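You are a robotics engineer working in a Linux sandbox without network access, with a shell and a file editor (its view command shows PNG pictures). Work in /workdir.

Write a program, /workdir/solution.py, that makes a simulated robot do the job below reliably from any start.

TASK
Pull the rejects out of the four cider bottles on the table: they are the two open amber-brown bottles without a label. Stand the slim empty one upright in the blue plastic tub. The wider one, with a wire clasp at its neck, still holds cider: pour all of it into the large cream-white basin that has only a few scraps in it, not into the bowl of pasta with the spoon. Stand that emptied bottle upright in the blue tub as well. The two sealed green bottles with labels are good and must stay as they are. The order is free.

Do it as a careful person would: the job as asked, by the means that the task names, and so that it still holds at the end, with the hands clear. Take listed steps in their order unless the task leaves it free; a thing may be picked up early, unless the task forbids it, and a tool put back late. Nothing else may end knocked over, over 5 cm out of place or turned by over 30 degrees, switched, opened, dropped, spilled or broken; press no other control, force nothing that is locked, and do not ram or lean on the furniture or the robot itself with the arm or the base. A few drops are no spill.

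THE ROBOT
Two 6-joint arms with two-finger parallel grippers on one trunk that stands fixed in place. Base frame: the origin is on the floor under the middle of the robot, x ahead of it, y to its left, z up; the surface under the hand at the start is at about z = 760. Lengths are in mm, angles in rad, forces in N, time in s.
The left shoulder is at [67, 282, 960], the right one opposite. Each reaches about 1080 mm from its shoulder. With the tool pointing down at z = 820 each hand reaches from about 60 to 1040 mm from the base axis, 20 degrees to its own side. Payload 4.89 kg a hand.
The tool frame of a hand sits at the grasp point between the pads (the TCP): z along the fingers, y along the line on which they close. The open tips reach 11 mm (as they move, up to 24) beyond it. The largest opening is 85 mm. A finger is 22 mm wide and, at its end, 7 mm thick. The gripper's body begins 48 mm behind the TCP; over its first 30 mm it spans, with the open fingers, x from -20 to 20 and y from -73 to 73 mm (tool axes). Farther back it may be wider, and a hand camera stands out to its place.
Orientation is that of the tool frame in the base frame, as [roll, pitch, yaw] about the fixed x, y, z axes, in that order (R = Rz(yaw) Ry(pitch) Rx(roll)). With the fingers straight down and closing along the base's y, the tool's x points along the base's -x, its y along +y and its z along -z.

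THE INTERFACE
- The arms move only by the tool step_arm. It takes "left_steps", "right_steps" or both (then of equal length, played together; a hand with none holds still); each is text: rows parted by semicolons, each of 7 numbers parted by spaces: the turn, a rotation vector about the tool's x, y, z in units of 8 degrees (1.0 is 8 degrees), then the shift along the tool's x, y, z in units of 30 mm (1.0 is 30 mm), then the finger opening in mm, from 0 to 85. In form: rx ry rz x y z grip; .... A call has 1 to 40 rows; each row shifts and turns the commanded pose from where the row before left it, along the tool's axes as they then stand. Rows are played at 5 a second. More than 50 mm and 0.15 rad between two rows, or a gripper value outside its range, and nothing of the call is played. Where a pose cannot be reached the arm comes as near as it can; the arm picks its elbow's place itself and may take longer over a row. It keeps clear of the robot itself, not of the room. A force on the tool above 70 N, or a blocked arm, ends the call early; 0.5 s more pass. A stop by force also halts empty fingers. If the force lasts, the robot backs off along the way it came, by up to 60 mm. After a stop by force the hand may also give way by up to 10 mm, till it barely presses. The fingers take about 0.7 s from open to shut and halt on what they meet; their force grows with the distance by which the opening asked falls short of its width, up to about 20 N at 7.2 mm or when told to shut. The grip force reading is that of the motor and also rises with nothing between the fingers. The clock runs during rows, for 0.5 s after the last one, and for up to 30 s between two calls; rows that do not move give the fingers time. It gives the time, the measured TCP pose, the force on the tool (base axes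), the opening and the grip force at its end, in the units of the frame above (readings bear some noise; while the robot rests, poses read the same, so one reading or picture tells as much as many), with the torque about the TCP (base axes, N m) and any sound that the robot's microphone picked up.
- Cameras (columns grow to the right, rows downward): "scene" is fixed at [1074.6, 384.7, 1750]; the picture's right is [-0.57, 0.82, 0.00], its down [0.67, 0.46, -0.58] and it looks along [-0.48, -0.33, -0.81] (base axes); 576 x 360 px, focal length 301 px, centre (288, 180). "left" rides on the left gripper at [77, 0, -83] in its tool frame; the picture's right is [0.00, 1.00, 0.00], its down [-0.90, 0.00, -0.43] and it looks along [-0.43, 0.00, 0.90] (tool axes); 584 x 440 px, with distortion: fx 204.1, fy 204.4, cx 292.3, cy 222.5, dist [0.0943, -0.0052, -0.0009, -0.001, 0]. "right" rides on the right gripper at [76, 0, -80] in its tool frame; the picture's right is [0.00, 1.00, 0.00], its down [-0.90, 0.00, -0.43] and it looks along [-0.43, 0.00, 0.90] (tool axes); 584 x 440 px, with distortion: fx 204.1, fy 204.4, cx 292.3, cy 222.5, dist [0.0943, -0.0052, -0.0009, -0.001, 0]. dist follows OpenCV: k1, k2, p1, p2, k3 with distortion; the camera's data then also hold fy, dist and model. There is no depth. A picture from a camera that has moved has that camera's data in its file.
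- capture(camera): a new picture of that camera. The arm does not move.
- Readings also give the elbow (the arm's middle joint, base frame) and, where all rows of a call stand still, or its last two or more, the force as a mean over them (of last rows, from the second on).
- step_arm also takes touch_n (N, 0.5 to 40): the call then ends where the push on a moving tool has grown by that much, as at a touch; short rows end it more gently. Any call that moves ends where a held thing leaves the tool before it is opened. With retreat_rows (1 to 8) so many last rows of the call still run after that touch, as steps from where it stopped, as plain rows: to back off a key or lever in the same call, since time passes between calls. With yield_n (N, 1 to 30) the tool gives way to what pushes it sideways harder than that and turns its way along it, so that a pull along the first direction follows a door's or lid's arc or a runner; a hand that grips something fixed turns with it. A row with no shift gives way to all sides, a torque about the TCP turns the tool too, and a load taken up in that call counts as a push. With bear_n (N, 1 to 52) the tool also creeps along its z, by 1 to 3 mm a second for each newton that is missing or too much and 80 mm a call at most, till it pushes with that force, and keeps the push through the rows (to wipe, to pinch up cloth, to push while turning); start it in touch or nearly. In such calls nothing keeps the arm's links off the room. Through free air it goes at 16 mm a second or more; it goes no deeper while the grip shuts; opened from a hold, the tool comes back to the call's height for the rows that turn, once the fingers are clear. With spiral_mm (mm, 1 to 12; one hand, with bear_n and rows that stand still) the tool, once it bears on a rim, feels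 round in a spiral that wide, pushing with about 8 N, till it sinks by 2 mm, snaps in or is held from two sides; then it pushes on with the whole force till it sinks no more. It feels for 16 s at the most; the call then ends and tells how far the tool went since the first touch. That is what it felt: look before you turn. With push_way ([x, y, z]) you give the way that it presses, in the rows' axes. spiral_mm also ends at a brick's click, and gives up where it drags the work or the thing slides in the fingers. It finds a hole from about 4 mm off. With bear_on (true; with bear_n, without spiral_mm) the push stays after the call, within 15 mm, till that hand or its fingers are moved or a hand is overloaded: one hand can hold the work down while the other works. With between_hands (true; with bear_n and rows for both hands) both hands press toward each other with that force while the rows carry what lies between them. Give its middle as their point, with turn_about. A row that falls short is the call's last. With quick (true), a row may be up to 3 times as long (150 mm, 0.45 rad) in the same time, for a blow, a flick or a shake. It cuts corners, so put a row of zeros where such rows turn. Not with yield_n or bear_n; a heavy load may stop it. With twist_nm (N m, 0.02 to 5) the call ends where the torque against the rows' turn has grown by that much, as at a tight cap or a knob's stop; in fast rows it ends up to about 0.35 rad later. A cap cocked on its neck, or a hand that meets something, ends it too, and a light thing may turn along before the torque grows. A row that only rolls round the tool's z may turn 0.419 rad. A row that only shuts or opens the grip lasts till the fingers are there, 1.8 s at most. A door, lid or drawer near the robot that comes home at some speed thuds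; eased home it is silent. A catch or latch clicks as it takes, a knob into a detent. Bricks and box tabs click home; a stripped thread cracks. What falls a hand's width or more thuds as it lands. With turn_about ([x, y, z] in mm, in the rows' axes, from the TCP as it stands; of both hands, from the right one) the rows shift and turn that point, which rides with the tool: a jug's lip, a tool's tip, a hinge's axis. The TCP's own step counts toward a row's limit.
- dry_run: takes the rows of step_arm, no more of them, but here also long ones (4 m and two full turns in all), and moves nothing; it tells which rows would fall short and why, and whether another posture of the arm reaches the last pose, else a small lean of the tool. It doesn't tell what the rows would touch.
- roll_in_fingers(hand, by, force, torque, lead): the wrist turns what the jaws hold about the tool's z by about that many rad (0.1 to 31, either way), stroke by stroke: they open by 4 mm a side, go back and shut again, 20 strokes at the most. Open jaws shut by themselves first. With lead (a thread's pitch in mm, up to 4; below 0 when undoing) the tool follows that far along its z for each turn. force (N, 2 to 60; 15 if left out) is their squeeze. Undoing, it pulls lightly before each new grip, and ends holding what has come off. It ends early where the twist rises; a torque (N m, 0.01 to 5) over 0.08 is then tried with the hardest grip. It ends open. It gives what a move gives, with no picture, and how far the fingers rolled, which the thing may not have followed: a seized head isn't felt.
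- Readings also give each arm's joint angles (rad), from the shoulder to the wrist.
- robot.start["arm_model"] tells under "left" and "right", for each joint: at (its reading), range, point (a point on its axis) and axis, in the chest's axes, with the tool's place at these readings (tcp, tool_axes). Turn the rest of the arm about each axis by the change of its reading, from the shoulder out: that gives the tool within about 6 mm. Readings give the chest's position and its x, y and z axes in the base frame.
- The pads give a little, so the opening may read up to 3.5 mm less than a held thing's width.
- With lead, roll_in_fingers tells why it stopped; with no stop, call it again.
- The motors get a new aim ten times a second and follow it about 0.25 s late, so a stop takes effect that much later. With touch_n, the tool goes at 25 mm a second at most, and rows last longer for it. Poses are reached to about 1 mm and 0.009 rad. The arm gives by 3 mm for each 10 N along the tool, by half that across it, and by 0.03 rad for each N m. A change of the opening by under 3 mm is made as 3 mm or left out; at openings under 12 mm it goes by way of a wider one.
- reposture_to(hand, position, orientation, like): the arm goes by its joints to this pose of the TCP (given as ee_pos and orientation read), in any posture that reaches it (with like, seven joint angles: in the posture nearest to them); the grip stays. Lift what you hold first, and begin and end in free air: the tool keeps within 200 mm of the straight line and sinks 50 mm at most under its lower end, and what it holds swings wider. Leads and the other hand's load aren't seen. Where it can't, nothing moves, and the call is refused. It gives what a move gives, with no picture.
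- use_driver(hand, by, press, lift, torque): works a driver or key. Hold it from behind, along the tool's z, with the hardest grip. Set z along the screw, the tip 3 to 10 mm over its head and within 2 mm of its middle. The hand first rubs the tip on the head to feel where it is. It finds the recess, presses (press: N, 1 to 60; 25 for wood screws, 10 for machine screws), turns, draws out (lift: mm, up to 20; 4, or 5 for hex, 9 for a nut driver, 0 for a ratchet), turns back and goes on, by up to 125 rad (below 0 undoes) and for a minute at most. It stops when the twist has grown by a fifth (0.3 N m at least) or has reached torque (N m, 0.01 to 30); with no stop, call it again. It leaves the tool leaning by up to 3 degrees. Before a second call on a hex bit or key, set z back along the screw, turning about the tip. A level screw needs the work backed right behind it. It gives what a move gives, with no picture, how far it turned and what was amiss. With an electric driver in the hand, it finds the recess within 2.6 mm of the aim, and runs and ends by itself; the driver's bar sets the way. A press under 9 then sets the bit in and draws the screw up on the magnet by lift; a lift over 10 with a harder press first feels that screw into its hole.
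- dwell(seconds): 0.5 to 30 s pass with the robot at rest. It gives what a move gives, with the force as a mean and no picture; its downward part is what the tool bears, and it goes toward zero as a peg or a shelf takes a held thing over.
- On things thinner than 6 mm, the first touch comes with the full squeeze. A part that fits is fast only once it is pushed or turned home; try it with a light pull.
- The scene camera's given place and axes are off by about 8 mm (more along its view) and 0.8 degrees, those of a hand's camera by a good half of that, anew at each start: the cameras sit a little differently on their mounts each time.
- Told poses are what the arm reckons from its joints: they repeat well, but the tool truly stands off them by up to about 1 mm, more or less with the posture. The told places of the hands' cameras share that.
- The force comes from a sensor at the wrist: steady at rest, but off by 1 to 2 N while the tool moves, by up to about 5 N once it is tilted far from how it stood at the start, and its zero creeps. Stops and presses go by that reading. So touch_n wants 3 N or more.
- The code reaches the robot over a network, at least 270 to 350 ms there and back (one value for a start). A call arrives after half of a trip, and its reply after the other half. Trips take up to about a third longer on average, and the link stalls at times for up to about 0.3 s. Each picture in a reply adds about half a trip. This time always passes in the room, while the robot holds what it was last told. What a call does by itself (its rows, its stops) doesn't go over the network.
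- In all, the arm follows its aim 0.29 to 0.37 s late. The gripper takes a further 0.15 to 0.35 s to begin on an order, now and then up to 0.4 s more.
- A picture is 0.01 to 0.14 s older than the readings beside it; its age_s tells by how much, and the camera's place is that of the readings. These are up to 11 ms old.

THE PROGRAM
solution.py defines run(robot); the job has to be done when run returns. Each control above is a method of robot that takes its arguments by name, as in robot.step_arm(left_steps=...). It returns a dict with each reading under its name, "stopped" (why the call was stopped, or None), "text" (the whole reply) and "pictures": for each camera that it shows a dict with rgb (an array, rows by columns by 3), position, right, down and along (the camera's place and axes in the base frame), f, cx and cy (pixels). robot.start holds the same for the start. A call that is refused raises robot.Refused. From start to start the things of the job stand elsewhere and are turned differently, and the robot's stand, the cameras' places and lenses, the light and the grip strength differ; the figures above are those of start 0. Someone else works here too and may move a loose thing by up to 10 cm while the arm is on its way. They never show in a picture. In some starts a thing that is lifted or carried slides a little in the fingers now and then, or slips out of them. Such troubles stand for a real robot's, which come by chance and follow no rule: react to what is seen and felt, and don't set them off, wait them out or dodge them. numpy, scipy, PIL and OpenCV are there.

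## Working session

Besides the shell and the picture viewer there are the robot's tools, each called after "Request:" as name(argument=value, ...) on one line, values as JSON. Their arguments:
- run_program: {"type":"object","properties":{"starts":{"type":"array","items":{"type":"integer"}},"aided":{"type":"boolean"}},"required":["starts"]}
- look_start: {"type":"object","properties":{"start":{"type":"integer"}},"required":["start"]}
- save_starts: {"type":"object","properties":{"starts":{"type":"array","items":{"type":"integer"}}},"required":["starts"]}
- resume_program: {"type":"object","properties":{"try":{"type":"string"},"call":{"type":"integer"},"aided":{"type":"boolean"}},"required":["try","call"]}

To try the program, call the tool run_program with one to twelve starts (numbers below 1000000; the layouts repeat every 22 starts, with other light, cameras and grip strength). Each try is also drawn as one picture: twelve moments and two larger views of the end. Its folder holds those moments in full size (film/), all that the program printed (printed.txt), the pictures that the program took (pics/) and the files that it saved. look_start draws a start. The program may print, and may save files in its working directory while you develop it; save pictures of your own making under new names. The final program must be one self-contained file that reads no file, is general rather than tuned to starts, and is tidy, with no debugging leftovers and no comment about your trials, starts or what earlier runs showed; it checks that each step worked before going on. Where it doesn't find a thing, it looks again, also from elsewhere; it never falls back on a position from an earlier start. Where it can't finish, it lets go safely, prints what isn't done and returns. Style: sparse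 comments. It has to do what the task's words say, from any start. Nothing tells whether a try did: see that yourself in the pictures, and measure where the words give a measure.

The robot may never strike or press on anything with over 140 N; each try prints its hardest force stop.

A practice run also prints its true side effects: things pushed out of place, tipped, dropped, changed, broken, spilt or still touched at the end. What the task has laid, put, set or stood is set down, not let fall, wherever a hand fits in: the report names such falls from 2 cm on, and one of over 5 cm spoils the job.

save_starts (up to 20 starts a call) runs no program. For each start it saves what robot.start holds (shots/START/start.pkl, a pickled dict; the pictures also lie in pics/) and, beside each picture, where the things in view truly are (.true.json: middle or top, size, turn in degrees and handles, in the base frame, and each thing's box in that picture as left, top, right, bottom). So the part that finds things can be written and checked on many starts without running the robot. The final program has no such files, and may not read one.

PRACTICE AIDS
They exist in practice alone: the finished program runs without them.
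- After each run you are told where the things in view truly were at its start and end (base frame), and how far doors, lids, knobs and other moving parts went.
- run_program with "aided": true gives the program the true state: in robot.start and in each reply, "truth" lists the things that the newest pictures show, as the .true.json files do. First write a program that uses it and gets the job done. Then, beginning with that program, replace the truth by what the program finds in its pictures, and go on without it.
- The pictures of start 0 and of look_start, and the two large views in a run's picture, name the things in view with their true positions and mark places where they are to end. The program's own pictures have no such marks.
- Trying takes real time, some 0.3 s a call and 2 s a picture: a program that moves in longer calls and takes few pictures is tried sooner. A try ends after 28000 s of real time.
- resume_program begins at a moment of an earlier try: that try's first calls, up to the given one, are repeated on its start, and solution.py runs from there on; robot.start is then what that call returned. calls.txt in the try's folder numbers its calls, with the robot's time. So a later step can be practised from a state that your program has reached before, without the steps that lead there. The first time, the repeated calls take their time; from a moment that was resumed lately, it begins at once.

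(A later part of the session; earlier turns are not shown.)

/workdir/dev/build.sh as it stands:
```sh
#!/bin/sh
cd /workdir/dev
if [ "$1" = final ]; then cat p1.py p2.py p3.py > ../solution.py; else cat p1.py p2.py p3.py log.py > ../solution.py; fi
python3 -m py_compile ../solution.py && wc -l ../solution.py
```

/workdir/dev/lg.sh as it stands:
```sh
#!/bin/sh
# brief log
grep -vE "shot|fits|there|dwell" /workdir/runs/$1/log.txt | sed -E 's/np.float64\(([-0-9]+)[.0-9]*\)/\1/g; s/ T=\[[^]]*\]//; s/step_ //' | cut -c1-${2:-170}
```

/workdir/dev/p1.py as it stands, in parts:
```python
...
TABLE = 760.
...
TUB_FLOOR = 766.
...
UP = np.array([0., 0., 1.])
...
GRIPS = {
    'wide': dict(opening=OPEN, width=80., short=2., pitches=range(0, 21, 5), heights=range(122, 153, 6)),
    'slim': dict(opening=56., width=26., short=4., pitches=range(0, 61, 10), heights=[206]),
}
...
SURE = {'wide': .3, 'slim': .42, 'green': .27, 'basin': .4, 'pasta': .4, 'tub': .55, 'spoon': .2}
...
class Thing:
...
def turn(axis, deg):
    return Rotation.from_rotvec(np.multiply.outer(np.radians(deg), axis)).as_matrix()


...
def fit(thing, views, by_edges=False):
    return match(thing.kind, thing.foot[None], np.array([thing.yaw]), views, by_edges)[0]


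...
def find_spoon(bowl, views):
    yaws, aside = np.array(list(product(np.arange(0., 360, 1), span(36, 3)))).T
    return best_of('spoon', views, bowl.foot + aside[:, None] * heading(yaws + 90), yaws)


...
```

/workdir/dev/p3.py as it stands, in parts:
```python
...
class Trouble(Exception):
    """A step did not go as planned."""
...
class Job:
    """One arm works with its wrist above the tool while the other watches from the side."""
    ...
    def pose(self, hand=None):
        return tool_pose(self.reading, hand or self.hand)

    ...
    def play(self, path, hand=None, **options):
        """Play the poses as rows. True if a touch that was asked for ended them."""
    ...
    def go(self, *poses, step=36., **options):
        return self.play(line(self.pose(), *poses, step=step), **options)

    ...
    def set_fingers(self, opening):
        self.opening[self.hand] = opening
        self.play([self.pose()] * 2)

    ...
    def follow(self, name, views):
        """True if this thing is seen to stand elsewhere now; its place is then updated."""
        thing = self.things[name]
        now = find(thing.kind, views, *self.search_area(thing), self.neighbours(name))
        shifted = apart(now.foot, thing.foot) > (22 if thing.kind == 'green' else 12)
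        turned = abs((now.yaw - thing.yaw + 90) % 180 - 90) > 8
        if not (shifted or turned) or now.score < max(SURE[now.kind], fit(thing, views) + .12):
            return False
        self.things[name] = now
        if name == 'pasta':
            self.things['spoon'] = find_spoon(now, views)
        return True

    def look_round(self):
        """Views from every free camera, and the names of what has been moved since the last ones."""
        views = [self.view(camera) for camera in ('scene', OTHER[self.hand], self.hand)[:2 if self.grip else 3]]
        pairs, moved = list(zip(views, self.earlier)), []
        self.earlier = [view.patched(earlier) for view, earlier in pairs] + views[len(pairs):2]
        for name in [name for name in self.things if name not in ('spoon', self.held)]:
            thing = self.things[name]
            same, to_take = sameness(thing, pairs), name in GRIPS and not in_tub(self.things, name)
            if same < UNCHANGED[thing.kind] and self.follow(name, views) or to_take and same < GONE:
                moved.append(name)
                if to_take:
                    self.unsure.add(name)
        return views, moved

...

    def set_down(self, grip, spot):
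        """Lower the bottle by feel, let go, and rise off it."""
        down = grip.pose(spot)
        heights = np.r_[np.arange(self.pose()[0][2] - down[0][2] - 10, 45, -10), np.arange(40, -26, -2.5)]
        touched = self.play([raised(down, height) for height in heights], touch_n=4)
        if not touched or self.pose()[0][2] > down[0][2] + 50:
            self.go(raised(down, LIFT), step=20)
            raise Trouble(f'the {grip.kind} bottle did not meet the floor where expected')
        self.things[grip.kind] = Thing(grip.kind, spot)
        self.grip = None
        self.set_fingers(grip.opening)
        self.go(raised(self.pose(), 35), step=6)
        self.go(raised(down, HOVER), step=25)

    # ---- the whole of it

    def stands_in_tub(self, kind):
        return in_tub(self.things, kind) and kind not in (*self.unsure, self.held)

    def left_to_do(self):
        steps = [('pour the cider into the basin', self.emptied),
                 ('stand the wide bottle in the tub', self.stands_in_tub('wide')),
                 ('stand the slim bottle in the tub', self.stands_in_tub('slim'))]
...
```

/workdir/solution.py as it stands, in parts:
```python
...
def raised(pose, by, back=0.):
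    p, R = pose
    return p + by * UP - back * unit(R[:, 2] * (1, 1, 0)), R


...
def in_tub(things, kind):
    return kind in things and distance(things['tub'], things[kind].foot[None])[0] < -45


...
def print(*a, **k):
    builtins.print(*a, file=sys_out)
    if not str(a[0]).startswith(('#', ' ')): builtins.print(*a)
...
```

```bash
cd /workdir; grep -vE "shot|fits|there" runs/021_start21/log.txt | sed -E 's/np.float64\(([-0-9]+)[.0-9]*\)/\1/g; s/step_ //' | cut -c1-170 | tail -75
```

```text
   slide slim 17.0
#99 t=274.1 set_down<set_down l p=[949.5, 12.6, 988.2] F=[0.4, -2.0, 0.7] T=[0.08, 0.05, 0.17] w=24.5 25.1 stopped in row 17 (left hand): the force on the tool changed by
      TRUE slim held off [-21.   0.   3.] tilt off 0
#100 t=276.3 set_fingers<set_down l p=[949.6, 12.7, 988.3] F=[0.3, -1.5, 0.6] T=[0.09, 0.08, 0.15] w=56.4 0.2  
      TRUE slim [951.0, 11.0, 879.0] yaw -104.0 tilt 0
#101 t=278.8 set_down<set_down l p=[948.7, 12.4, 1023.6] F=[-0.2, -2.0, -0.4] T=[0.0, -0.03, 0.23] w=56.1 0.0  
#102 t=281.0 set_down<set_down l p=[947.7, 13.3, 1125.4] F=[0.1, -2.3, -0.3] T=[0.01, -0.02, 0.23] w=56.1 0.1  
Trying again: the slim bottle slid in the fingers
#103 t=282.5 set_fingers<recover l p=[947.7, 13.4, 1125.4] F=[-0.3, -2.6, -0.5] T=[0.0, -0.04, 0.29] w=56.1 0.0  
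#104 t=283.8 recover l p=[947.7, 13.4, 1125.4] F=[-0.4, -2.3, -0.3] T=[0.02, -0.02, 0.26] w=56.1 0.0  
#108 t=291.3 travel<look_for l p=[560.5, 279.3, 1251.7] F=[0.5, -1.2, 0.2] T=[0.15, 0.07, 0.1] w=56.1 0.0  
#112 t=297.0 travel<look_for l p=[609.4, -0.1, 1200.2] F=[0.2, -0.5, 0.2] T=[0.06, 0.06, 0.05] w=56.1 0.0  
   things basin(659,-247 0.69) pasta(925,507 0.48) tub(679,56,7d 0.88) spoon(904,504,277d 0.37) green 1(912,184 0.53) green 2(969,-98 0.43) slim(951,12 0.72) wide(727,62 
#114 t=304.9 travel<pick l p=[835.0, 98.7, 1176.3] F=[-0.2, -2.2, 0.3] T=[0.05, 0.03, 0.24] w=56.1 0.1  
#118 t=309.2 close_in<g l p=[878.8, 65.0, 1066.6] F=[0.7, -1.5, 0.1] T=[0.05, 0.05, 0.11] w=56.1 0.1  
#122 t=313.4 close_in<g l p=[949.9, 9.8, 1045.3] F=[-0.5, -2.2, -0.4] T=[0.0, -0.02, 0.27] w=56.1 0.0  
#126 t=316.8 close_in<g l p=[949.3, 10.9, 1051.2] F=[0.1, -1.7, -1.0] T=[-0.05, -0.09, 0.17] w=56.1 0.1  
#127 t=322.1 close_in<g l p=[949.3, 10.5, 965.9] F=[-0.3, -1.9, -0.1] T=[0.04, 0.02, 0.26] w=56.1 0.1  
   grip Grip(hand='left', kind='slim', yaw=-36, pitch=0.0, height=206.0) [951.9   8.2 760. ]
#128 t=324.3 set_fingers<pick l p=[949.4, 10.6, 966.0] F=[0.3, -1.1, 0.7] T=[0.06, 0.05, 0.18] w=24.5 24.2  
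      TRUE slim [950.0, 11.0, 879.0] yaw -104.0 tilt 0
#129 t=327.6 pick<handle l p=[949.4, 10.7, 1065.6] F=[0.2, -1.8, -3.7] T=[-0.06, -0.11, 0.18] w=24.5 25.4  
      TRUE slim held off [0. 0. 0.] tilt off 0
   slide slim -1.0
#131 t=338.4 travel<stand l p=[626.2, 53.9, 1130.8] F=[0.2, -1.0, -3.1] T=[0.0, -0.05, 0.1] w=24.5 25.1  
#134 t=347.5 set_down<stand l p=[626.6, 53.9, 994.3] F=[-0.7, -2.2, -3.0] T=[0.0, -0.02, 0.32] w=24.5 24.8  
#135 t=348.9 set_down<stand l p=[626.5, 52.8, 992.2] F=[-0.2, -1.7, -2.9] T=[0.02, 0.01, 0.19] w=24.5 25.3  
   h 20 [-2.969, -1.567, -0.752]
#136 t=350.4 set_down<stand l p=[626.4, 52.6, 989.4] F=[0.1, -0.9, -2.8] T=[0.02, 0.01, 0.1] w=24.5 24.7  
   h 18 [0.681, -1.568, 1.883]
#137 t=351.6 set_down<stand l p=[626.7, 51.6, 988.1] F=[0.2, -1.8, -2.6] T=[0.04, 0.04, 0.19] w=24.5 24.7  
   h 16 [0.681, -1.567, 1.89]
#138 t=352.9 set_down<stand l p=[626.4, 52.5, 986.5] F=[0.2, -1.6, -2.7] T=[0.03, 0.01, 0.17] w=24.5 24.7  
   h 14 [-2.793, -1.565, -0.928]
#139 t=354.3 set_down<stand l p=[627.2, 53.0, 984.3] F=[-0.6, -1.6, -2.8] T=[0.04, -0.02, 0.25] w=24.5 24.6  
   h 12 [0.842, -1.567, 1.731]
#140 t=355.6 set_down<stand l p=[626.8, 51.5, 981.6] F=[0.1, -0.9, -2.9] T=[0.01, 0.0, 0.1] w=24.5 24.4  
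   h 10 [-0.583, -1.562, -3.138]
#141 t=356.9 set_down<stand l p=[626.2, 52.5, 979.7] F=[0.3, -1.8, -3.8] T=[-0.06, -0.12, 0.19] w=24.5 24.9  
   h 8 [-2.958, -1.566, -0.761]
#142 t=358.2 set_down<stand l p=[626.3, 52.6, 978.5] F=[0.0, -1.2, -3.3] T=[-0.01, -0.07, 0.14] w=24.5 24.4  
   h 6 [-2.939, -1.566, -0.782]
#143 t=359.6 set_down<stand l p=[626.9, 52.8, 975.6] F=[-0.7, -2.1, -3.4] T=[-0.03, -0.08, 0.3] w=24.5 25.2  
   h 4 [1.12, -1.567, 1.452]
#144 t=360.9 set_down<stand l p=[626.8, 51.7, 974.0] F=[0.1, -1.9, -2.7] T=[0.04, 0.02, 0.21] w=24.5 24.6  
   h 2 [1.169, -1.567, 1.393]
#145 t=362.3 set_down<stand l p=[626.8, 52.9, 972.7] F=[-0.2, -1.3, -2.1] T=[0.0, -0.1, 0.22] w=24.5 24.5  
      TRUE tub [680.0, 57.0, 807.0] yaw 7.0 tilt 0
   h 0 [-1.531, -1.564, -2.183]
#146 t=363.6 set_down<stand l p=[627.2, 52.5, 972.3] F=[1.5, -1.3, 4.7] T=[-0.06, -0.29, 0.24] w=24.5 24.8  
      TRUE tub [684.0, 57.0, 807.0] yaw 7.0 tilt 0
      TRUE wide [733.0, 63.0, 891.0] yaw -136.0 tilt 0
   h -2 [-0.637, -1.562, -3.077]
#147 t=365.5 dwell weigh<set_down l p=[627.2, 52.2, 971.8] F=[1.5, -1.7, 3.0] T=[-0.03, -0.41, 0.27] w=24.5 25.0  
      TRUE tub [707.0, 59.0, 807.0] yaw 7.0 tilt 0
      TRUE wide [755.0, 65.0, 891.0] yaw -135.0 tilt 0
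#148 t=367.5 dwell weigh<set_down l p=[628.0, 52.2, 973.5] F=[3.6, -0.4, 6.4] T=[0.2, -0.75, 0.2] w=24.8 25.2  
      TRUE slim held off [0. 0. 6.] tilt off 4
      TRUE tub [722.0, 57.0, 807.0] yaw 8.0 tilt 0
      TRUE wide [770.0, 63.0, 892.0] yaw -133.0 tilt 0
#149 t=370.9 set_fingers<set_down l p=[628.9, 52.2, 974.3] F=[-0.9, -2.0, -0.8] T=[-0.05, -0.07, 0.29] w=56.4 0.0  
      TRUE slim [658.0, 42.0, 885.0] yaw -99.0 tilt 0
      TRUE tub [736.0, 53.0, 808.0] yaw 9.0 tilt 0
      TRUE wide [783.0, 60.0, 892.0] yaw -132.0 tilt 0
#150 t=372.8 dwell weigh<set_down l p=[628.9, 52.2, 974.3] F=[-0.9, -1.9, -1.1] T=[-0.07, -0.11, 0.28] w=56.4 0.1  
      TRUE slim [658.0, 43.0, 885.0] yaw -99.0 tilt 0
      TRUE wide [783.0, 61.0, 892.0] yaw -132.0 tilt 0
#151 t=375.4 set_down<stand l p=[627.5, 52.8, 1004.2] F=[0.6, -2.8, -1.2] T=[-0.06, -0.14, 0.27] w=56.4 0.1  
#152 t=377.9 set_down<stand l p=[626.7, 52.1, 1132.5] F=[-0.3, -1.6, -1.5] T=[-0.08, -0.16, 0.21] w=56.4 0.0  
#153 t=382.1 travel<look_for l p=[559.5, 279.4, 1250.2] F=[0.2, -1.0, -0.7] T=[0.12, -0.06, 0.11] w=56.4 0.1  
   things basin(659,-247 0.69) pasta(925,507 0.48) tub(737,54,6d 0.69) spoon(904,504,277d 0.37) green 1(912,184 0.53) green 2(969,-98 0.43) slim(784,64 0.55) wide(653,42 
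#157 t=388.0 travel<look_for l p=[609.4, -0.4, 1199.8] F=[0.8, -1.0, -0.7] T=[0.11, 0.02, 0.1] w=56.4 0.0  
   things basin(659,-247 0.69) pasta(925,507 0.48) tub(737,54,6d 0.69) spoon(904,504,277d 0.37) green 1(912,184 0.53) green 2(969,-98 0.43) slim(784,61 0.56) wide(653,38 
Done.
real 1521
```

```bash
cd /workdir; grep -vE "shot|there" runs/021_start6/log.txt | sed -E 's/np.float64\(([-0-9]+)[.0-9]*\)/\1/g; s/step_ //' | cut -c1-200 | tail -85
```

```text
#99 t=262.1 set_fingers<recover l p=[849.2, -175.4, 1125.5] F=[1.9, 2.4, 1.7] T=[0.05, 0.16, -0.48] w=56.1 0.1  
   fits ba 0.66 pa 0.41 tu 0.61 sp 0.29 gr 0.44 gr 0.30 sl 0.47 wi 0.58 | same ba 1.00 pa 1.00 tu 0.99 gr 0.99 gr 0.99 sl 0.98 wi 0.99
#103 t=269.6 travel<look_for l p=[559.1, 280.0, 1250.7] F=[0.5, 1.3, 0.2] T=[-0.16, 0.0, -0.13] w=56.1 0.0  
   fits ba 0.64 pa 0.56 tu 0.72 sp 0.50 gr 0.37 gr 0.38 sl 0.55 wi 0.75 | same ba 0.99 pa 1.00 tu 0.97 gr 0.99 gr 0.98 sl 1.00 wi 0.99
#107 t=274.8 travel<look_for l p=[610.6, 0.1, 1198.8] F=[0.7, 1.7, 0.2] T=[-0.18, 0.03, -0.24] w=56.1 0.1  
   things basin(622,-336 0.66) pasta(868,402 0.58) tub(613,80,169d 0.86) spoon(844,397,281d 0.63) green 1(887,59 0.49) green 2(947,-154 0.42) slim(846,-174 0.64) wide(661,71 0.00)
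#109 t=281.0 travel<pick l p=[710.5, -126.7, 1176.6] F=[1.8, 2.1, 1.5] T=[-0.04, 0.19, -0.39] w=56.1 0.1  
   fits ba 0.70 pa 0.41 tu 0.66 sp 0.31 gr 0.35 gr 0.32 sl 0.62 wi 0.74 | same ba 0.98 pa 1.00 tu 0.96 gr 1.00 gr 1.00 sl 1.00 wi 1.00
#113 t=285.0 close_in<g l p=[761.9, -145.0, 1065.8] F=[1.5, 2.4, 1.3] T=[-0.05, 0.13, -0.38] w=56.1 0.1  
   fits ba 0.67 pa 0.62 tu 0.61 sp 0.48 gr 0.31 gr 0.41 sl 0.62 wi 0.73 | same ba 0.99 pa 1.00 tu 0.99 gr 1.00 gr 1.00 sl 1.00 wi 1.00
#117 t=288.8 close_in<g l p=[844.0, -174.0, 1046.3] F=[1.6, 2.0, 1.5] T=[-0.03, 0.14, -0.36] w=56.1 0.0  
   fits ba 0.63 pa 0.62 tu 0.58 sp 0.47 gr 0.30 gr 0.36 sl 0.54 wi 0.75 | same ba 0.99 pa 1.00 tu 0.99 gr 1.00 gr 1.00 sl 1.00 wi 1.00
#121 t=291.8 close_in<g l p=[846.4, -174.8, 1051.2] F=[1.7, 2.5, 1.0] T=[-0.07, 0.1, -0.45] w=56.1 0.1  
#122 t=297.0 close_in<g l p=[846.8, -175.1, 966.7] F=[1.9, 2.0, 2.0] T=[-0.02, 0.23, -0.35] w=56.1 0.0  
   grip Grip(hand='left', kind='slim', yaw=-19, pitch=10.0, height=206.0) [ 849.9 -176.   760. ]
#123 t=299.0 set_fingers<pick l p=[846.8, -175.1, 966.8] F=[1.7, 2.4, 2.0] T=[-0.04, 0.18, -0.36] w=25.8 23.9  
#124 t=302.2 pick<handle l p=[846.6, -175.2, 1067.6] F=[1.9, 2.2, -0.9] T=[-0.03, 0.19, -0.41] w=25.8 23.8  
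      TRUE slim held off [0. 0. 3.] tilt off 0
   slide slim -0.0
#126 t=311.8 travel<stand l p=[560.9, 91.5, 1132.6] F=[1.6, 2.7, -0.7] T=[0.02, 0.18, -0.46] w=25.8 23.3  
   fits ba 0.64 pa 0.41 tu 0.66 sp 0.30 gr 0.37 gr 0.35 sl 0.01 wi 0.73 | same ba 0.98 pa 0.98 tu 0.98 gr 1.00 gr 0.93 wi 0.99
#129 t=320.8 set_down<stand l p=[561.9, 91.4, 993.3] F=[1.4, 2.3, -0.7] T=[0.04, 0.17, -0.4] w=25.8 23.3  
#130 t=321.9 set_down<stand l p=[561.3, 92.1, 992.5] F=[1.4, 2.5, -0.1] T=[0.1, 0.24, -0.43] w=25.8 24.2  
   h 20 [3.119, -1.398, -0.555]
#131 t=323.1 set_down<stand l p=[561.4, 91.9, 989.9] F=[1.8, 2.5, -0.2] T=[0.08, 0.24, -0.47] w=25.8 23.8  
   h 18 [-3.114, -1.4, -0.606]
#132 t=324.3 set_down<stand l p=[561.6, 92.0, 988.6] F=[1.5, 2.4, -0.7] T=[0.04, 0.19, -0.41] w=25.8 23.8  
   h 16 [3.129, -1.389, -0.564]
#133 t=325.5 set_down<stand l p=[560.6, 90.9, 985.6] F=[1.6, 2.0, -0.4] T=[0.09, 0.23, -0.37] w=25.8 24.2  
   h 14 [-3.115, -1.4, -0.611]
#134 t=326.6 set_down<stand l p=[561.4, 91.9, 983.9] F=[1.4, 2.3, -0.4] T=[0.08, 0.22, -0.39] w=25.8 23.8  
   h 12 [3.117, -1.396, -0.553]
#135 t=327.8 set_down<stand l p=[561.6, 92.0, 981.8] F=[1.4, 2.2, -0.3] T=[0.09, 0.23, -0.36] w=25.8 23.5  
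   h 10 [3.117, -1.396, -0.553]
#136 t=329.0 set_down<stand l p=[561.1, 92.5, 980.3] F=[2.1, 2.5, -0.4] T=[0.07, 0.23, -0.47] w=25.8 24.4  
   h 8 [-3.117, -1.398, -0.611]
#137 t=330.1 set_down<stand l p=[561.0, 90.9, 978.6] F=[1.3, 2.2, -0.4] T=[0.08, 0.21, -0.36] w=25.8 24.0  
   h 6 [-3.117, -1.398, -0.6]
#138 t=331.3 set_down<stand l p=[561.2, 92.6, 975.2] F=[1.3, 2.3, -0.2] T=[0.09, 0.23, -0.39] w=25.8 23.7  
   h 4 [3.115, -1.396, -0.552]
#139 t=332.5 set_down<stand l p=[562.0, 91.7, 973.9] F=[1.3, 2.5, -0.6] T=[0.05, 0.18, -0.41] w=25.8 23.4  
   h 2 [3.115, -1.396, -0.552]
#140 t=333.8 set_down<stand l p=[561.4, 91.9, 973.5] F=[2.5, 2.6, 3.1] T=[0.0, 0.01, -0.39] w=25.8 23.5  
      TRUE tub [617.0, 81.0, 807.0] yaw -10.0 tilt 0
      TRUE wide [661.0, 73.0, 891.0] yaw -127.0 tilt 0
   h 0 [-3.101, -1.395, -0.625]
#141 t=334.9 set_down<stand l p=[562.4, 91.6, 973.7] F=[3.5, 3.0, 14.1] T=[0.15, -0.08, -0.43] w=25.8 23.4  
      TRUE slim held off [ 0. -3.  9.] tilt off 4
      TRUE tub [631.0, 78.0, 807.0] yaw -9.0 tilt 0
      TRUE wide [675.0, 70.0, 891.0] yaw -125.0 tilt 0
   h -2 [-3.079, -1.403, -0.639]
#142 t=336.8 dwell weigh<set_down l p=[561.8, 91.9, 972.1] F=[2.6, 3.9, 9.5] T=[0.19, -0.28, -0.42] w=25.8 24.1  
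      TRUE slim held off [ 9. -3. 30.] tilt off 18
      TRUE tub [678.0, 53.0, 807.0] yaw -4.0 tilt 0
      TRUE wide [722.0, 49.0, 892.0] yaw -121.0 tilt 0
#143 t=338.7 dwell weigh<set_down l p=[561.2, 91.7, 968.6] F=[2.4, 2.3, 1.1] T=[0.09, 0.09, -0.4] w=25.8 23.9  
      TRUE slim held off [12.  0. 36.] tilt off 24
      TRUE tub [694.0, 41.0, 807.0] yaw -2.0 tilt 0
      TRUE wide [738.0, 39.0, 892.0] yaw -118.0 tilt 0
#144 t=340.6 set_fingers<set_down l p=[561.2, 91.8, 968.6] F=[1.9, 2.2, 2.2] T=[0.07, 0.23, -0.43] w=56.4 0.0  
      TRUE slim [583.0, 75.0, 884.0] yaw -104.0 tilt 31
#145 t=342.5 dwell weigh<set_down l p=[561.2, 91.8, 968.6] F=[1.6, 2.6, 1.9] T=[0.02, 0.18, -0.46] w=56.4 0.2  
#146 t=344.9 set_down<stand l p=[560.9, 91.9, 1003.6] F=[1.7, 2.2, 1.9] T=[0.03, 0.2, -0.44] w=56.4 0.0  
#147 t=347.3 set_down<stand l p=[561.3, 92.4, 1131.7] F=[2.4, 2.1, 1.6] T=[0.03, 0.15, -0.47] w=56.4 0.1  
#148 t=350.8 travel<look_for l p=[559.5, 279.7, 1250.0] F=[0.6, 1.3, 0.6] T=[-0.18, 0.08, -0.13] w=56.4 0.0  
   fits ba 0.65 pa 0.56 tu 0.64 sp 0.51 gr 0.29 gr 0.39 sl 0.57 wi -0.05 | same ba 1.00 pa 0.88 tu -0.22 gr 0.99 gr 0.99 sl -0.05 wi -0.06
   things basin(622,-336 0.66) pasta(868,402 0.58) tub(691,42,-2d 0.65) spoon(844,397,281d 0.63) green 1(887,59 0.49) green 2(947,-154 0.42) slim(738,31 0.58) wide(661,71 0.00)
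#152 t=356.3 travel<look_for l p=[609.7, 0.3, 1200.9] F=[1.0, 1.6, 0.8] T=[-0.19, 0.12, -0.2] w=56.4 0.0  
   things basin(622,-336 0.66) pasta(868,402 0.58) tub(691,42,-2d 0.65) spoon(844,397,281d 0.63) green 1(887,59 0.49) green 2(947,-154 0.42) slim(738,31 0.59) wide(555,82 0.30)
#154 t=374.6 set_fingers<recover l p=[609.7, 0.3, 1200.9] F=[1.1, 1.6, 0.8] T=[-0.19, 0.13, -0.2] w=56.4 0.1  
#155 t=375.8 recover l p=[609.7, 0.3, 1200.9] F=[0.9, 1.9, 0.7] T=[-0.21, 0.11, -0.23] w=56.4 0.0  
   fits ba 0.73 pa 0.56 tu 0.65 sp 0.48 gr 0.34 gr 0.33 sl 0.50 wi 0.29 | same ba 0.97 pa 1.00 tu 0.96 gr 1.00 gr 1.00 sl 0.99 wi 0.99
#159 t=381.1 travel<look_for l p=[560.0, 280.0, 1249.2] F=[1.5, 0.8, 0.3] T=[-0.13, 0.14, -0.09] w=56.4 0.1  
   fits ba 0.64 pa 0.56 tu 0.64 sp 0.51 gr 0.30 gr 0.39 sl 0.56 wi 0.32 | same ba 0.97 pa 1.00 tu 0.96 gr 1.00 gr 1.00 sl 0.99 wi 0.99
#163 t=386.3 travel<look_for l p=[610.1, -0.3, 1200.1] F=[1.2, 1.2, 0.1] T=[-0.16, 0.07, -0.16] w=56.4 0.0  
#165 t=393.7 travel<look_for l p=[701.7, 430.0, 1240.5] F=[1.2, 1.5, 1.0] T=[-0.13, 0.13, -0.23] w=56.4 0.0  
#167 t=399.9 travel<look_for l p=[660.1, 139.0, 1230.6] F=[1.2, 1.1, 0.4] T=[-0.15, 0.12, -0.11] w=56.4 0.0  
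The wide bottle is not seen standing anywhere.
   things basin(622,-336 0.66) pasta(868,402 0.58) tub(691,42,-2d 0.65) spoon(844,397,281d 0.63) green 1(887,59 0.49) green 2(947,-154 0.42) slim(738,31 0.59)
#169 t=405.9 travel<look_for l p=[559.8, 280.1, 1249.5] F=[0.9, 1.0, 0.4] T=[-0.13, 0.08, -0.1] w=56.4 0.1  
   fits ba 0.64 pa 0.56 tu 0.64 sp 0.51 gr 0.29 gr 0.39 sl 0.56 | same ba 1.00 pa 1.00 tu 1.00 gr 1.00 gr 1.00 sl 0.99
#173 t=411.1 travel<look_for l p=[610.1, -0.5, 1201.4] F=[0.8, 1.4, 0.8] T=[-0.15, 0.13, -0.19] w=56.4 0.0  
   things basin(622,-336 0.66) pasta(868,402 0.58) tub(691,42,-2d 0.65) spoon(844,397,281d 0.63) green 1(887,59 0.49) green 2(947,-154 0.42) slim(738,31 0.59)
Not done: stand the wide bottle in the tub
real 1839
```

```bash
cd /workdir; dev/lg.sh 021_start13 190 | sed -n '/slide wide/,/travel<pick/p' | head -24; cd dev; python3 - <<'EOF'
p3=open('p3.py').read()
old=p3[p3.index("    def set_down(self, grip, spot):"):p3.index("    # ---- the whole of it")]
new='''    def set_down(self, grip, spot):
        """Lower the bottle by feel, ease off at the touch so as not to drag the tub, let go, and rise again."""
        down = grip.pose(spot)
        above = self.pose()[0][2] - down[0][2]
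        heights = np.r_[np.linspace(above, 50, 12)[1:], np.arange(40, -26, -2.5), -22.5]
        touched = self.play([raised(down, height) for height in heights], touch_n=4, retreat_rows=1)
        if not touched or self.pose()[0][2] > down[0][2] + 50:
            self.go(raised(down, above), step=20)
            raise Trouble(f'the {grip.kind} bottle did not meet the floor where expected')
        self.things[grip.kind] = Thing(grip.kind, spot)
        self.grip = None
        self.set_fingers(grip.opening)
        self.go(raised(self.pose(), 35), step=6)
        self.go(raised(down, above), step=25)

'''
p3=p3.replace(old,new)
old=p3[p3.index("        turned = abs((now.yaw - thing.yaw + 90)"):p3.index("    def look_round(self):")]
new='''        turned = (now.yaw - thing.yaw + 90) % 180 - 90
        if not (shifted or abs(turned) > 8) or now.score < max(SURE[now.kind], fit(thing, views) + .12):
            return False
        if name == 'tub':
            for bottle in [self.things[kind] for kind in GRIPS if in_tub(self.things, kind)]:
                bottle.foot = now.foot + turn(UP, turned) @ (bottle.foot - thing.foot)
        if name == 'pasta':
            self.things['spoon'] = find_spoon(now, views)
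        self.things[name] = now
        return True

'''
p3=p3.replace(old,new)
open('p3.py','w').write(p3)
EOF
python3 - <<'EOF'
import os; os.chdir('/workdir/dev')
exec(open('p1.py').read())
f=np.array([600.,100,TABLE]); b=np.array([649.3,100.7,TUB_FLOOR])
for t in np.random.uniform(-80,80,2000):
    assert (np.array([650.,33.3,TABLE]) + turn(UP,t)@(b-f))[2]==TUB_FLOOR, (t,(np.array([650.,33.3,TABLE]) + turn(UP,t)@(b-f))[2])
print('z exact')
EOF
cat > exp.py <<'EOF'


# ---- experiment
_ci = Job.close_in
_done = set()
def close_in(self, grip):
    _ci(self, grip)
    if grip.kind not in _done and grip.kind == 'wide' and self.things['wide'].foot[0] > 1060:
        _done.add(grip.kind)
        self.go(raised(self.pose(), 14), step=5)
Job.close_in = close_in
EOF
./build.sh; cat exp.py >> ../solution.py; python3 -m py_compile ../solution.py
```

```text
   slide wide 15.0
#28 t=82.2 set_down<set_down l p=[1105.1, 462.4, 897.5] F=[-1.1, 5.5, -2.0] w=79.6 34.1 stopped in row 20 (left hand): the force on the tool changed by as much as  
#29 t=84.0 set_fingers<set_down l p=[1105.1, 462.4, 897.5] F=[-1.7, 5.3, 0.5] w=85.2 0.1  
      TRUE wide [1106.0, 463.0, 885.0] yaw -162.0 tilt 0
#30 t=86.4 set_down<set_down l p=[1104.8, 462.5, 932.8] F=[-1.4, 5.4, 0.3] w=85.2 0.1  
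#31 t=88.5 set_down<set_down l p=[1102.1, 462.7, 1009.0] F=[-1.3, 5.3, 0.5] w=85.2 0.0  
Trying again: the left arm fell short
#32 t=89.9 set_fingers<recover l p=[1102.2, 462.8, 1009.2] F=[-1.4, 5.5, 0.5] w=85.2 0.1  
#36 t=98.1 travel<look_for l p=[559.1, 280.8, 1248.1] F=[-0.3, 2.8, 1.0] w=85.2 0.1  
#40 t=103.4 travel<look_for l p=[610.1, -0.1, 1198.6] F=[-1.2, 4.0, 1.0] w=85.2 0.1  
   things basin(658,-243 0.68) pasta(921,457 0.59) tub(647,80,102d 0.87) spoon(894,452,281d 0.61) green 1(924,108 0.48) green 2(899,-118 0.43) slim(877,0 0.73) wide(1105,462 0.51)
#42 t=115.1 travel<pick l p=[962.1, 456.5, 1104.1] F=[-1.5, 5.3, 1.0] w=85.2 0.1  
   slide wide -1.0
#59 t=151.2 travel<pour l p=[630.0, -105.9, 1156.3] F=[-1.5, 4.8, -4.0] w=79.6 33.5  
#60 t=154.4 travel<pour l p=[544.0, -251.6, 1068.9] F=[-1.3, 3.8, -3.2] w=79.6 33.8  
      TRUE wide held off [0. 0. 3.] tilt off 0
#64 t=161.2 tilt<pour l p=[556.2, -334.6, 1026.0] F=[-2.3, 4.0, -3.8] w=79.6 33.5  
      TRUE wide held off [0. 0. 0.] tilt off 0
#67 t=171.4 tilt<pour l p=[530.9, -357.4, 958.9] F=[-1.4, 4.0, -4.1] w=79.6 33.9  
#68 t=180.5 tilt<pour l p=[561.0, -329.3, 1007.1] F=[-1.8, 3.8, -2.5] w=79.6 33.6  
#72 t=196.4 tilt<pour l p=[543.9, -250.3, 1070.3] F=[-1.0, 3.8, -2.0] w=79.6 33.4  
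   poured 1.1 (-47, 1, 0)
#74 t=210.1 travel<stand l p=[655.3, 33.9, 1059.3] F=[-2.0, 4.9, -2.2] w=79.6 33.2  
#77 t=220.3 set_down<set_down l p=[656.3, 32.7, 903.9] F=[-2.3, 2.9, 1.2] w=79.6 33.1 stopped in row 29 (left hand): the force on the tool changed by as much as  
z exact
1179 ../solution.py
```

Request:
run_program(starts=[4,16,21,8,13,6], aided=true)

```text
start 4: the program ran to its end; ended at 154 s after 45 calls; force stops 0; side effects: cider bottle is still touched; picture: runs/022_start4/film.png
truly, at the start (base frame, mm): empty bottle middle [876.0, 83.0, 879.0], turned 53.0 degrees; washing up bowl middle [609.0, 152.0, 808.0], turned -179.0 degrees; table cider bottle middle [944.0, 338.0, 885.0], turned -90.0 degrees; pomace basin middle [620.0, -246.0, 811.0], turned -80.0 degrees; cider bottle middle [899.0, 226.0, 908.0], turned -114.0 degrees; cider bottle middle [920.0, -100.0, 908.0], turned -90.0 degrees; table fork middle [591.0, 388.0, 768.0], turned -85.0 degrees
truly, at the end (base frame, mm): empty bottle middle [876.0, 83.0, 879.0], turned 53.0 degrees; washing up bowl middle [609.0, 152.0, 808.0], turned -179.0 degrees; table cider bottle middle [656.0, 154.0, 897.0], turned -60.0 degrees; pomace basin middle [620.0, -246.0, 811.0], turned -80.0 degrees; cider bottle middle [899.0, 226.0, 908.0], turned -114.0 degrees; cider bottle middle [920.0, -100.0, 908.0], turned -90.0 degrees; table cider bottle wire bail middle [646.0, 158.0, 1024.0], turned to 0.0 degrees (shut 0.0, open 105.0); check place mat middle [636.0, 183.0, 762.0], its own corners [[489.0, 413.0, 762.0], [491.0, -29.0, 762.0], [777.0, -39.0, 763.0], [775.0, 403.0, 762.0]], 100% lying open; table fork middle [591.0, 388.0, 768.0], turned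 -85.0 degrees; table cider bottle stopper middle [830.0, 330.0, 771.0], turned -90.0 degrees; serving spoon middle [860.0, 426.0, 825.0], turned 6.0 degrees; side plate middle [614.0, 508.0, 770.0], turned 123.0 degrees; pasta bowl middle [872.0, 502.0, 798.0], turned -90.0 degrees
truly, parts that move: table cider bottle wire bail turns from 0 (shut) to 105 (open) degrees: 0 at the start, 0 to 0 on the way, 0 at the end
Trying again: the left arm fell short
Trying again: there is no free way for the arm
Trying again: there is no free way for the arm
Trying again: there is no free way for the arm
Trying again: there is no free way for the arm
Trying again: there is no free way for the arm
Trying again: there is no free way for the arm
Trying again: there is no free way for the arm
Trying again: there is no free way for the arm
Trying again: there is no free way for the arm
Trying again: there is no free way for the arm
Trying again: there is no free way for the arm
Trying again: there is no free way for the arm
Trying again: there is no free way for the arm
Trying again: there is no free way for the arm
Trying again: there is no free way for the arm
Not done: stand the wide bottle in the tub; stand the slim bottle in the tub
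real 1289

start 16: the program ran to its end; ended at 174 s after 70 calls; force stops 0; side effects: cider bottle broken; spilled 215 ml or g; empty bottle is still touched; cider bottle was dropped, not set down; something was spilt; table cider bottle was let fall 6100 cm into its place; picture: runs/022_start16/film.png
truly, at the start (base frame, mm): empty bottle middle [915.0, -51.0, 879.0], turned 164.0 degrees; washing up bowl middle [620.0, 10.0, 807.0], turned 168.0 degrees; table cider bottle middle [1077.0, 398.0, 885.0], turned -152.0 degrees; pomace basin middle [637.0, -447.0, 811.0], turned -176.0 degrees; cider bottle middle [867.0, 132.0, 908.0], turned 91.0 degrees; cider bottle middle [920.0, -200.0, 908.0], turned -90.0 degrees; table fork middle [591.0, 288.0, 768.0], turned -85.0 degrees; check place mat middle [636.0, 84.0, 762.0], its own corners [[489.0, 312.0, 762.0], [493.0, -130.0, 762.0], [778.0, -135.0, 763.0], [775.0, 301.0, 762.0]], 100% lying open
truly, at the end (base frame, mm): empty bottle middle [570.0, 22.0, 888.0], turned 156.0 degrees; washing up bowl middle [620.0, 10.0, 807.0], turned 168.0 degrees; table cider bottle middle [6634.0, -109251.0, -60117.0], turned 76.0 degrees; pomace basin middle [625.0, -446.0, 811.0], turned 179.0 degrees; cider bottle middle [867.0, 132.0, 908.0], turned 91.0 degrees; cider bottle middle [920.0, -200.0, 908.0], turned -90.0 degrees; check place mat middle [636.0, 84.0, 762.0], its own corners [[489.0, 312.0, 762.0], [493.0, -130.0, 762.0], [778.0, -135.0, 763.0], [775.0, 301.0, 762.0]], 100% lying open; table fork middle [591.0, 288.0, 768.0], turned -85.0 degrees; table cider bottle stopper middle [830.0, 230.0, 771.0], turned -90.0 degrees; side plate middle [614.0, 408.0, 770.0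], turned 123.0 degrees; serving spoon middle [860.0, 326.0, 825.0], turned 6.0 degrees
truly, parts that move: table cider bottle wire bail turns from 0 (shut) to 105 (open) degrees: 0 at the start, 0 to 0 on the way, 0 at the end
Trying again: the left arm fell short
Trying again: the wide bottle is not in the fingers
The wide bottle is not seen standing anywhere.
Trying again: the left arm fell short
Trying again: there is no free way for the arm
Trying again: there is no free way for the arm
Trying again: there is no free way for the arm
Trying again: there is no free way for the arm
Trying again: there is no free way for the arm
Trying again: there is no free way for the arm
Trying again: there is no free way for the arm
Trying again: there is no free way for the arm
Trying again: there is no free way for the arm
Trying again: there is no free way for the arm
Trying again: there is no free way for the arm
Trying again: there is no free way for the arm
Trying again: there is no free way for the arm
Not done: pour the cider into the basin; stand the wide bottle in the tub; stand the slim bottle in the tub
real 1073

start 21: the program ran to its end; ended at 168 s after 45 calls; force stops 0; side effects: cider bottle is still touched; picture: runs/022_start21/film.png
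truly, at the start (base frame, mm): empty bottle middle [950.0, 14.0, 879.0], turned -103.0 degrees; washing up bowl middle [679.0, 57.0, 807.0], turned 7.0 degrees; table cider bottle middle [994.0, 338.0, 885.0], turned -90.0 degrees; pomace basin middle [662.0, -248.0, 811.0], turned 89.0 degrees; cider bottle middle [912.0, 186.0, 908.0], turned 116.0 degrees; cider bottle middle [970.0, -100.0, 908.0], turned -90.0 degrees
truly, at the end (base frame, mm): empty bottle middle [950.0, 14.0, 879.0], turned -103.0 degrees; washing up bowl middle [680.0, 57.0, 807.0], turned 7.0 degrees; table cider bottle middle [726.0, 62.0, 895.0], turned -136.0 degrees; pomace basin middle [662.0, -248.0, 811.0], turned 89.0 degrees; cider bottle middle [912.0, 186.0, 908.0], turned 116.0 degrees; cider bottle middle [970.0, -100.0, 908.0], turned -90.0 degrees; table cider bottle wire bail middle [723.0, 65.0, 1023.0], turned to 0.0 degrees (shut 0.0, open 105.0); check place mat middle [686.0, 183.0, 762.0], its own corners [[539.0, 412.0, 762.0], [543.0, -30.0, 762.0], [828.0, -36.0, 763.0], [825.0, 401.0, 762.0]], 100% lying open; table fork middle [641.0, 387.0, 768.0], turned -85.0 degrees; serving spoon middle [910.0, 426.0, 825.0], turned 6.0 degrees
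truly, parts that move: table cider bottle wire bail turns from 0 (shut) to 105 (open) degrees: 0 at the start, 0 to 0 on the way, 0 at the end
Trying again: the left arm fell short
Trying again: there is no free way for the arm
Trying again: there is no free way for the arm
Trying again: there is no free way for the arm
Trying again: there is no free way for the arm
Trying again: there is no free way for the arm
Trying again: there is no free way for the arm
Trying again: there is no free way for the arm
Trying again: there is no free way for the arm
Trying again: there is no free way for the arm
Trying again: there is no free way for the arm
Trying again: there is no free way for the arm
Trying again: there is no free way for the arm
Trying again: there is no free way for the arm
Trying again: there is no free way for the arm
Trying again: there is no free way for the arm
Not done: stand the wide bottle in the tub; stand the slim bottle in the tub
real 1403

start 8: the program ran to its end; ended at 166 s after 49 calls; force stops 0; side effects: cider bottle is still touched; picture: runs/022_start8/film.png
truly, at the start (base frame, mm): empty bottle middle [900.0, 19.0, 879.0], turned 60.0 degrees; washing up bowl middle [654.0, -27.0, 808.0], turned -95.0 degrees; table cider bottle middle [1090.0, 460.0, 885.0], turned 136.0 degrees; pomace basin middle [620.0, -344.0, 811.0], turned -176.0 degrees; cider bottle middle [862.0, 177.0, 908.0], turned -23.0 degrees; cider bottle middle [860.0, -100.0, 908.0], turned 30.0 degrees
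truly, at the end (base frame, mm): empty bottle middle [900.0, 19.0, 879.0], turned 60.0 degrees; washing up bowl middle [654.0, -27.0, 808.0], turned -95.0 degrees; table cider bottle middle [659.0, 24.0, 894.0], turned 100.0 degrees; pomace basin middle [620.0, -344.0, 811.0], turned -176.0 degrees; cider bottle middle [862.0, 177.0, 908.0], turned -23.0 degrees; cider bottle middle [860.0, -100.0, 908.0], turned 30.0 degrees; table cider bottle wire bail middle [659.0, 23.0, 1022.0], turned to 0.0 degrees (shut 0.0, open 105.0); check place mat middle [635.0, 133.0, 762.0], its own corners [[490.0, 363.0, 762.0], [494.0, -79.0, 762.0], [767.0, -91.0, 763.0], [776.0, 351.0, 762.0]], 100% lying open; table cider bottle stopper middle [830.0, 280.0, 771.0], turned -90.0 degrees; table fork middle [591.0, 338.0, 768.0], turned -85.0 degrees; serving spoon middle [860.0, 376.0, 825.0], turned 6.0 degrees
truly, parts that move: table cider bottle wire bail turns from 0 (shut) to 105 (open) degrees: 0 at the start, 0 to 0 on the way, 0 at the end
Trying again: the left arm fell short
Trying again: the left arm fell short
Trying again: there is no free way for the arm
Trying again: there is no free way for the arm
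Trying again: there is no free way for the arm
Trying again: there is no free way for the arm
Trying again: there is no free way for the arm
Trying again: there is no free way for the arm
Trying again: there is no free way for the arm
Trying again: there is no free way for the arm
Trying again: there is no free way for the arm
Trying again: there is no free way for the arm
Trying again: there is no free way for the arm
Trying again: there is no free way for the arm
Trying again: there is no free way for the arm
Trying again: there is no free way for the arm
Not done: stand the wide bottle in the tub; stand the slim bottle in the tub
real 1098

start 13: the program ran to its end; ended at 160 s after 48 calls; force stops 0; side effects: cider bottle is still touched; picture: runs/022_start13/film.png
truly, at the start (base frame, mm): empty bottle middle [879.0, -1.0, 879.0], turned -174.0 degrees; washing up bowl middle [648.0, 79.0, 807.0], turned -78.0 degrees; table cider bottle middle [1106.0, 463.0, 885.0], turned -162.0 degrees; pomace basin middle [659.0, -246.0, 811.0], turned 5.0 degrees; cider bottle middle [928.0, 108.0, 908.0], turned -10.0 degrees; cider bottle middle [900.0, -120.0, 908.0], turned -171.0 degrees; table fork middle [641.0, 338.0, 768.0], turned -85.0 degrees; check place mat middle [686.0, 133.0, 761.0], its own corners [[539.0, 363.0, 762.0], [541.0, -79.0, 762.0], [827.0, -89.0, 763.0], [825.0, 353.0, 762.0]], 100% lying open
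truly, at the end (base frame, mm): empty bottle middle [879.0, -1.0, 879.0], turned -174.0 degrees; washing up bowl middle [648.0, 79.0, 807.0], turned -78.0 degrees; table cider bottle middle [658.0, 32.0, 894.0], turned 163.0 degrees; pomace basin middle [659.0, -246.0, 811.0], turned 5.0 degrees; cider bottle middle [928.0, 108.0, 908.0], turned -10.0 degrees; cider bottle middle [900.0, -120.0, 908.0], turned -171.0 degrees; table cider bottle wire bail middle [658.0, 32.0, 1022.0], turned to 0.0 degrees (shut 0.0, open 105.0); check place mat middle [686.0, 133.0, 761.0], its own corners [[539.0, 363.0, 762.0], [541.0, -79.0, 762.0], [827.0, -89.0, 763.0], [825.0, 353.0, 762.0]], 100% lying open; table fork middle [641.0, 338.0, 768.0], turned -85.0 degrees; table cider bottle stopper middle [880.0, 280.0, 771.0], turned -90.0 degrees; serving spoon middle [910.0, 376.0, 825.0], turned 6.0 degrees
truly, parts that move: table cider bottle wire bail turns from 0 (shut) to 105 (open) degrees: 0 at the start, 0 to 0.1 on the way, 0 at the end
Trying again: the left arm fell short
Trying again: the left arm fell short
Trying again: there is no free way for the arm
Trying again: there is no free way for the arm
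Trying again: there is no free way for the arm
Trying again: there is no free way for the arm
Trying again: there is no free way for the arm
Trying again: there is no free way for the arm
Trying again: there is no free way for the arm
Trying again: there is no free way for the arm
Trying again: there is no free way for the arm
Trying again: there is no free way for the arm
Trying again: there is no free way for the arm
Trying again: there is no free way for the arm
Trying again: there is no free way for the arm
Trying again: there is no free way for the arm
Not done: stand the wide bottle in the tub; stand the slim bottle in the tub
real 1089

start 6: the program ran to its end; ended at 158 s after 45 calls; force stops 0; side effects: cider bottle is still touched; picture: runs/022_start6/film.png
truly, at the start (base frame, mm): empty bottle middle [853.0, -177.0, 879.0], turned -98.0 degrees; washing up bowl middle [616.0, 81.0, 807.0], turned -10.0 degrees; table cider bottle middle [944.0, 238.0, 885.0], turned -90.0 degrees; pomace basin middle [626.0, -338.0, 811.0], turned 12.0 degrees; cider bottle middle [890.0, 60.0, 908.0], turned 133.0 degrees; cider bottle middle [951.0, -155.0, 908.0], turned 168.0 degrees
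truly, at the end (base frame, mm): empty bottle middle [853.0, -177.0, 879.0], turned -98.0 degrees; washing up bowl middle [616.0, 81.0, 807.0], turned -10.0 degrees; table cider bottle middle [661.0, 71.0, 893.0], turned -128.0 degrees; pomace basin middle [626.0, -338.0, 811.0], turned 12.0 degrees; cider bottle middle [890.0, 60.0, 908.0], turned 133.0 degrees; cider bottle middle [951.0, -155.0, 908.0], turned 168.0 degrees; table cider bottle wire bail middle [662.0, 71.0, 1021.0], turned to 0.0 degrees (shut 0.0, open 105.0); check place mat middle [636.0, 83.0, 761.0], its own corners [[489.0, 312.0, 762.0], [491.0, -129.0, 762.0], [777.0, -140.0, 763.0], [775.0, 302.0, 762.0]], 100% lying open; table fork middle [591.0, 288.0, 768.0], turned -85.0 degrees; table cider bottle stopper middle [830.0, 230.0, 771.0], turned -90.0 degrees; serving spoon middle [860.0, 326.0, 825.0], turned 6.0 degrees; side plate middle [614.0, 408.0, 770.0], turned 123.0 degrees; pasta bowl middle [872.0, 401.0, 798.0], turned -90.0 degrees
truly, parts that move: table cider bottle wire bail turns from 0 (shut) to 105 (open) degrees: 0 at the start, 0 to 0 on the way, 0 at the end
Trying again: the left arm fell short
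Trying again: there is no free way for the arm
Trying again: there is no free way for the arm
Trying again: there is no free way for the arm
Trying again: there is no free way for the arm
Trying again: there is no free way for the arm
Trying again: there is no free way for the arm
Trying again: there is no free way for the arm
Trying again: there is no free way for the arm
Trying again: there is no free way for the arm
Trying again: there is no free way for the arm
Trying again: there is no free way for the arm
Trying again: there is no free way for the arm
Trying again: there is no free way for the arm
Trying again: there is no free way for the arm
Trying again: there is no free way for the arm
Not done: stand the wide bottle in the tub; stand the slim bottle in the tub
real 1332
```

```bash
cd /workdir; dev/lg.sh 022_start4 230 | sed -n '/poured/,$p' | head -9; echo; grep -E "set_down|retreat" runs/022_start4/calls.txt | cut -c1-300 | tail -2; tail -3 runs/022_start4/calls.txt | cut -c1-400; ls runs/022_start4; echo ---- 16; dev/lg.sh 022_start16 230 | sed -n '/grip Grip/,/not in the fingers/p' | head -60
```

```text
   poured 1.0 (-49, 1, 0)
#42 t=144.3 travel<stand l p=[658.0, 153.6, 1053.7] F=[0.0, 0.4, -4.6] w=76.1 19.8  
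      TRUE wide held off [-15.   0.   6.] tilt off 4
#45 t=153.9 set_down<stand l p=[656.3, 153.6, 917.9] F=[0.2, 0.3, -4.9] w=76.1 20.3  
      TRUE wide held off [-18.   0.   6.] tilt off 4
Trying again: the left arm fell short
Not done: stand the wide bottle in the tub; stand the slim bottle in the tub
real 1289

43 144.6 s capture
44 145.2 s capture
45 153.9 s step_arm
calls.txt
film
film.png
log.txt
pics
printed.txt
shots.pkl
solution.py
---- 16
   grip Grip(hand='left', kind='wide', yaw=-1, pitch=10.0, height=122.0) [1078.7  398.7  760. ]
#24 t=57.3 close_in<pick l p=[1076.7, 398.9, 896.3] F=[3.3, 0.3, -0.4] w=85.1 0.0  
#25 t=59.8 set_fingers<pick l p=[1076.9, 398.4, 896.7] F=[3.1, -2.5, -0.4] w=77.7 38.3  
      TRUE wide [1078.0, 399.0, 885.0] yaw -151.0 tilt 0
#26 t=63.1 pick<handle l p=[1076.9, 398.7, 995.6] F=[3.6, 0.0, -6.9] w=75.8 37.8  
      TRUE wide held off [-36.   0.   9.] tilt off 0
   slide wide 37.0
#28 t=69.0 set_down<pick l p=[1076.5, 398.6, 921.9] F=[2.7, -0.2, -7.1] w=75.8 38.0  
Trying again: the left arm fell short
#29 t=81.4 travel<pour l p=[593.3, -19.2, 1153.7] F=[3.0, 1.1, -7.1] w=75.8 38.1  
      TRUE wide held off [-39.   0.   9.] tilt off 0
#30 t=86.4 travel<pour l p=[523.9, -418.4, 1057.8] F=[1.2, 0.5, -7.1] w=75.8 37.5  
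#34 t=92.0 tilt<pour l p=[507.5, -475.1, 1043.4] F=[0.0, 0.7, 0.1] w=0.0 27.7 stopped in row 11 (left hand): the held thing left the tool; the commanded  
      TRUE wide held off [-822. -129.  120.] tilt off 116
      TRUE basin [650.0, -423.0, 825.0] yaw -172.0 tilt 12
   poured 0.0 (-65, 1, 0)
Trying again: the wide bottle is not in the fingers
   grip Grip(hand='left', kind='slim', yaw=-28, pitch=0.0, height=206.0) [916.1 -50.4 760. ]
#64 t=152.3 set_fingers<pick l p=[913.0, -48.1, 966.1] F=[2.4, -0.4, 0.6] w=25.9 38.2  
      TRUE slim [916.0, -49.0, 879.0] yaw 164.0 tilt 0
#65 t=155.3 pick<handle l p=[913.0, -47.7, 1065.5] F=[2.6, 0.3, -3.3] w=25.9 37.9  
      TRUE slim held off [0. 0. 3.] tilt off 0
   slide slim -2.0
#67 t=162.8 travel<stand l p=[568.1, 22.7, 1132.3] F=[2.6, 0.7, -2.7] w=25.9 37.4  
#70 t=174.1 set_down<stand l p=[567.5, 23.6, 974.8] F=[1.9, 0.4, -2.7] w=25.9 37.4  
Trying again: the left arm fell short
Not done: pour the cider into the basin; stand the wide bottle in the tub; stand the slim bottle in the tub
real 1073
```

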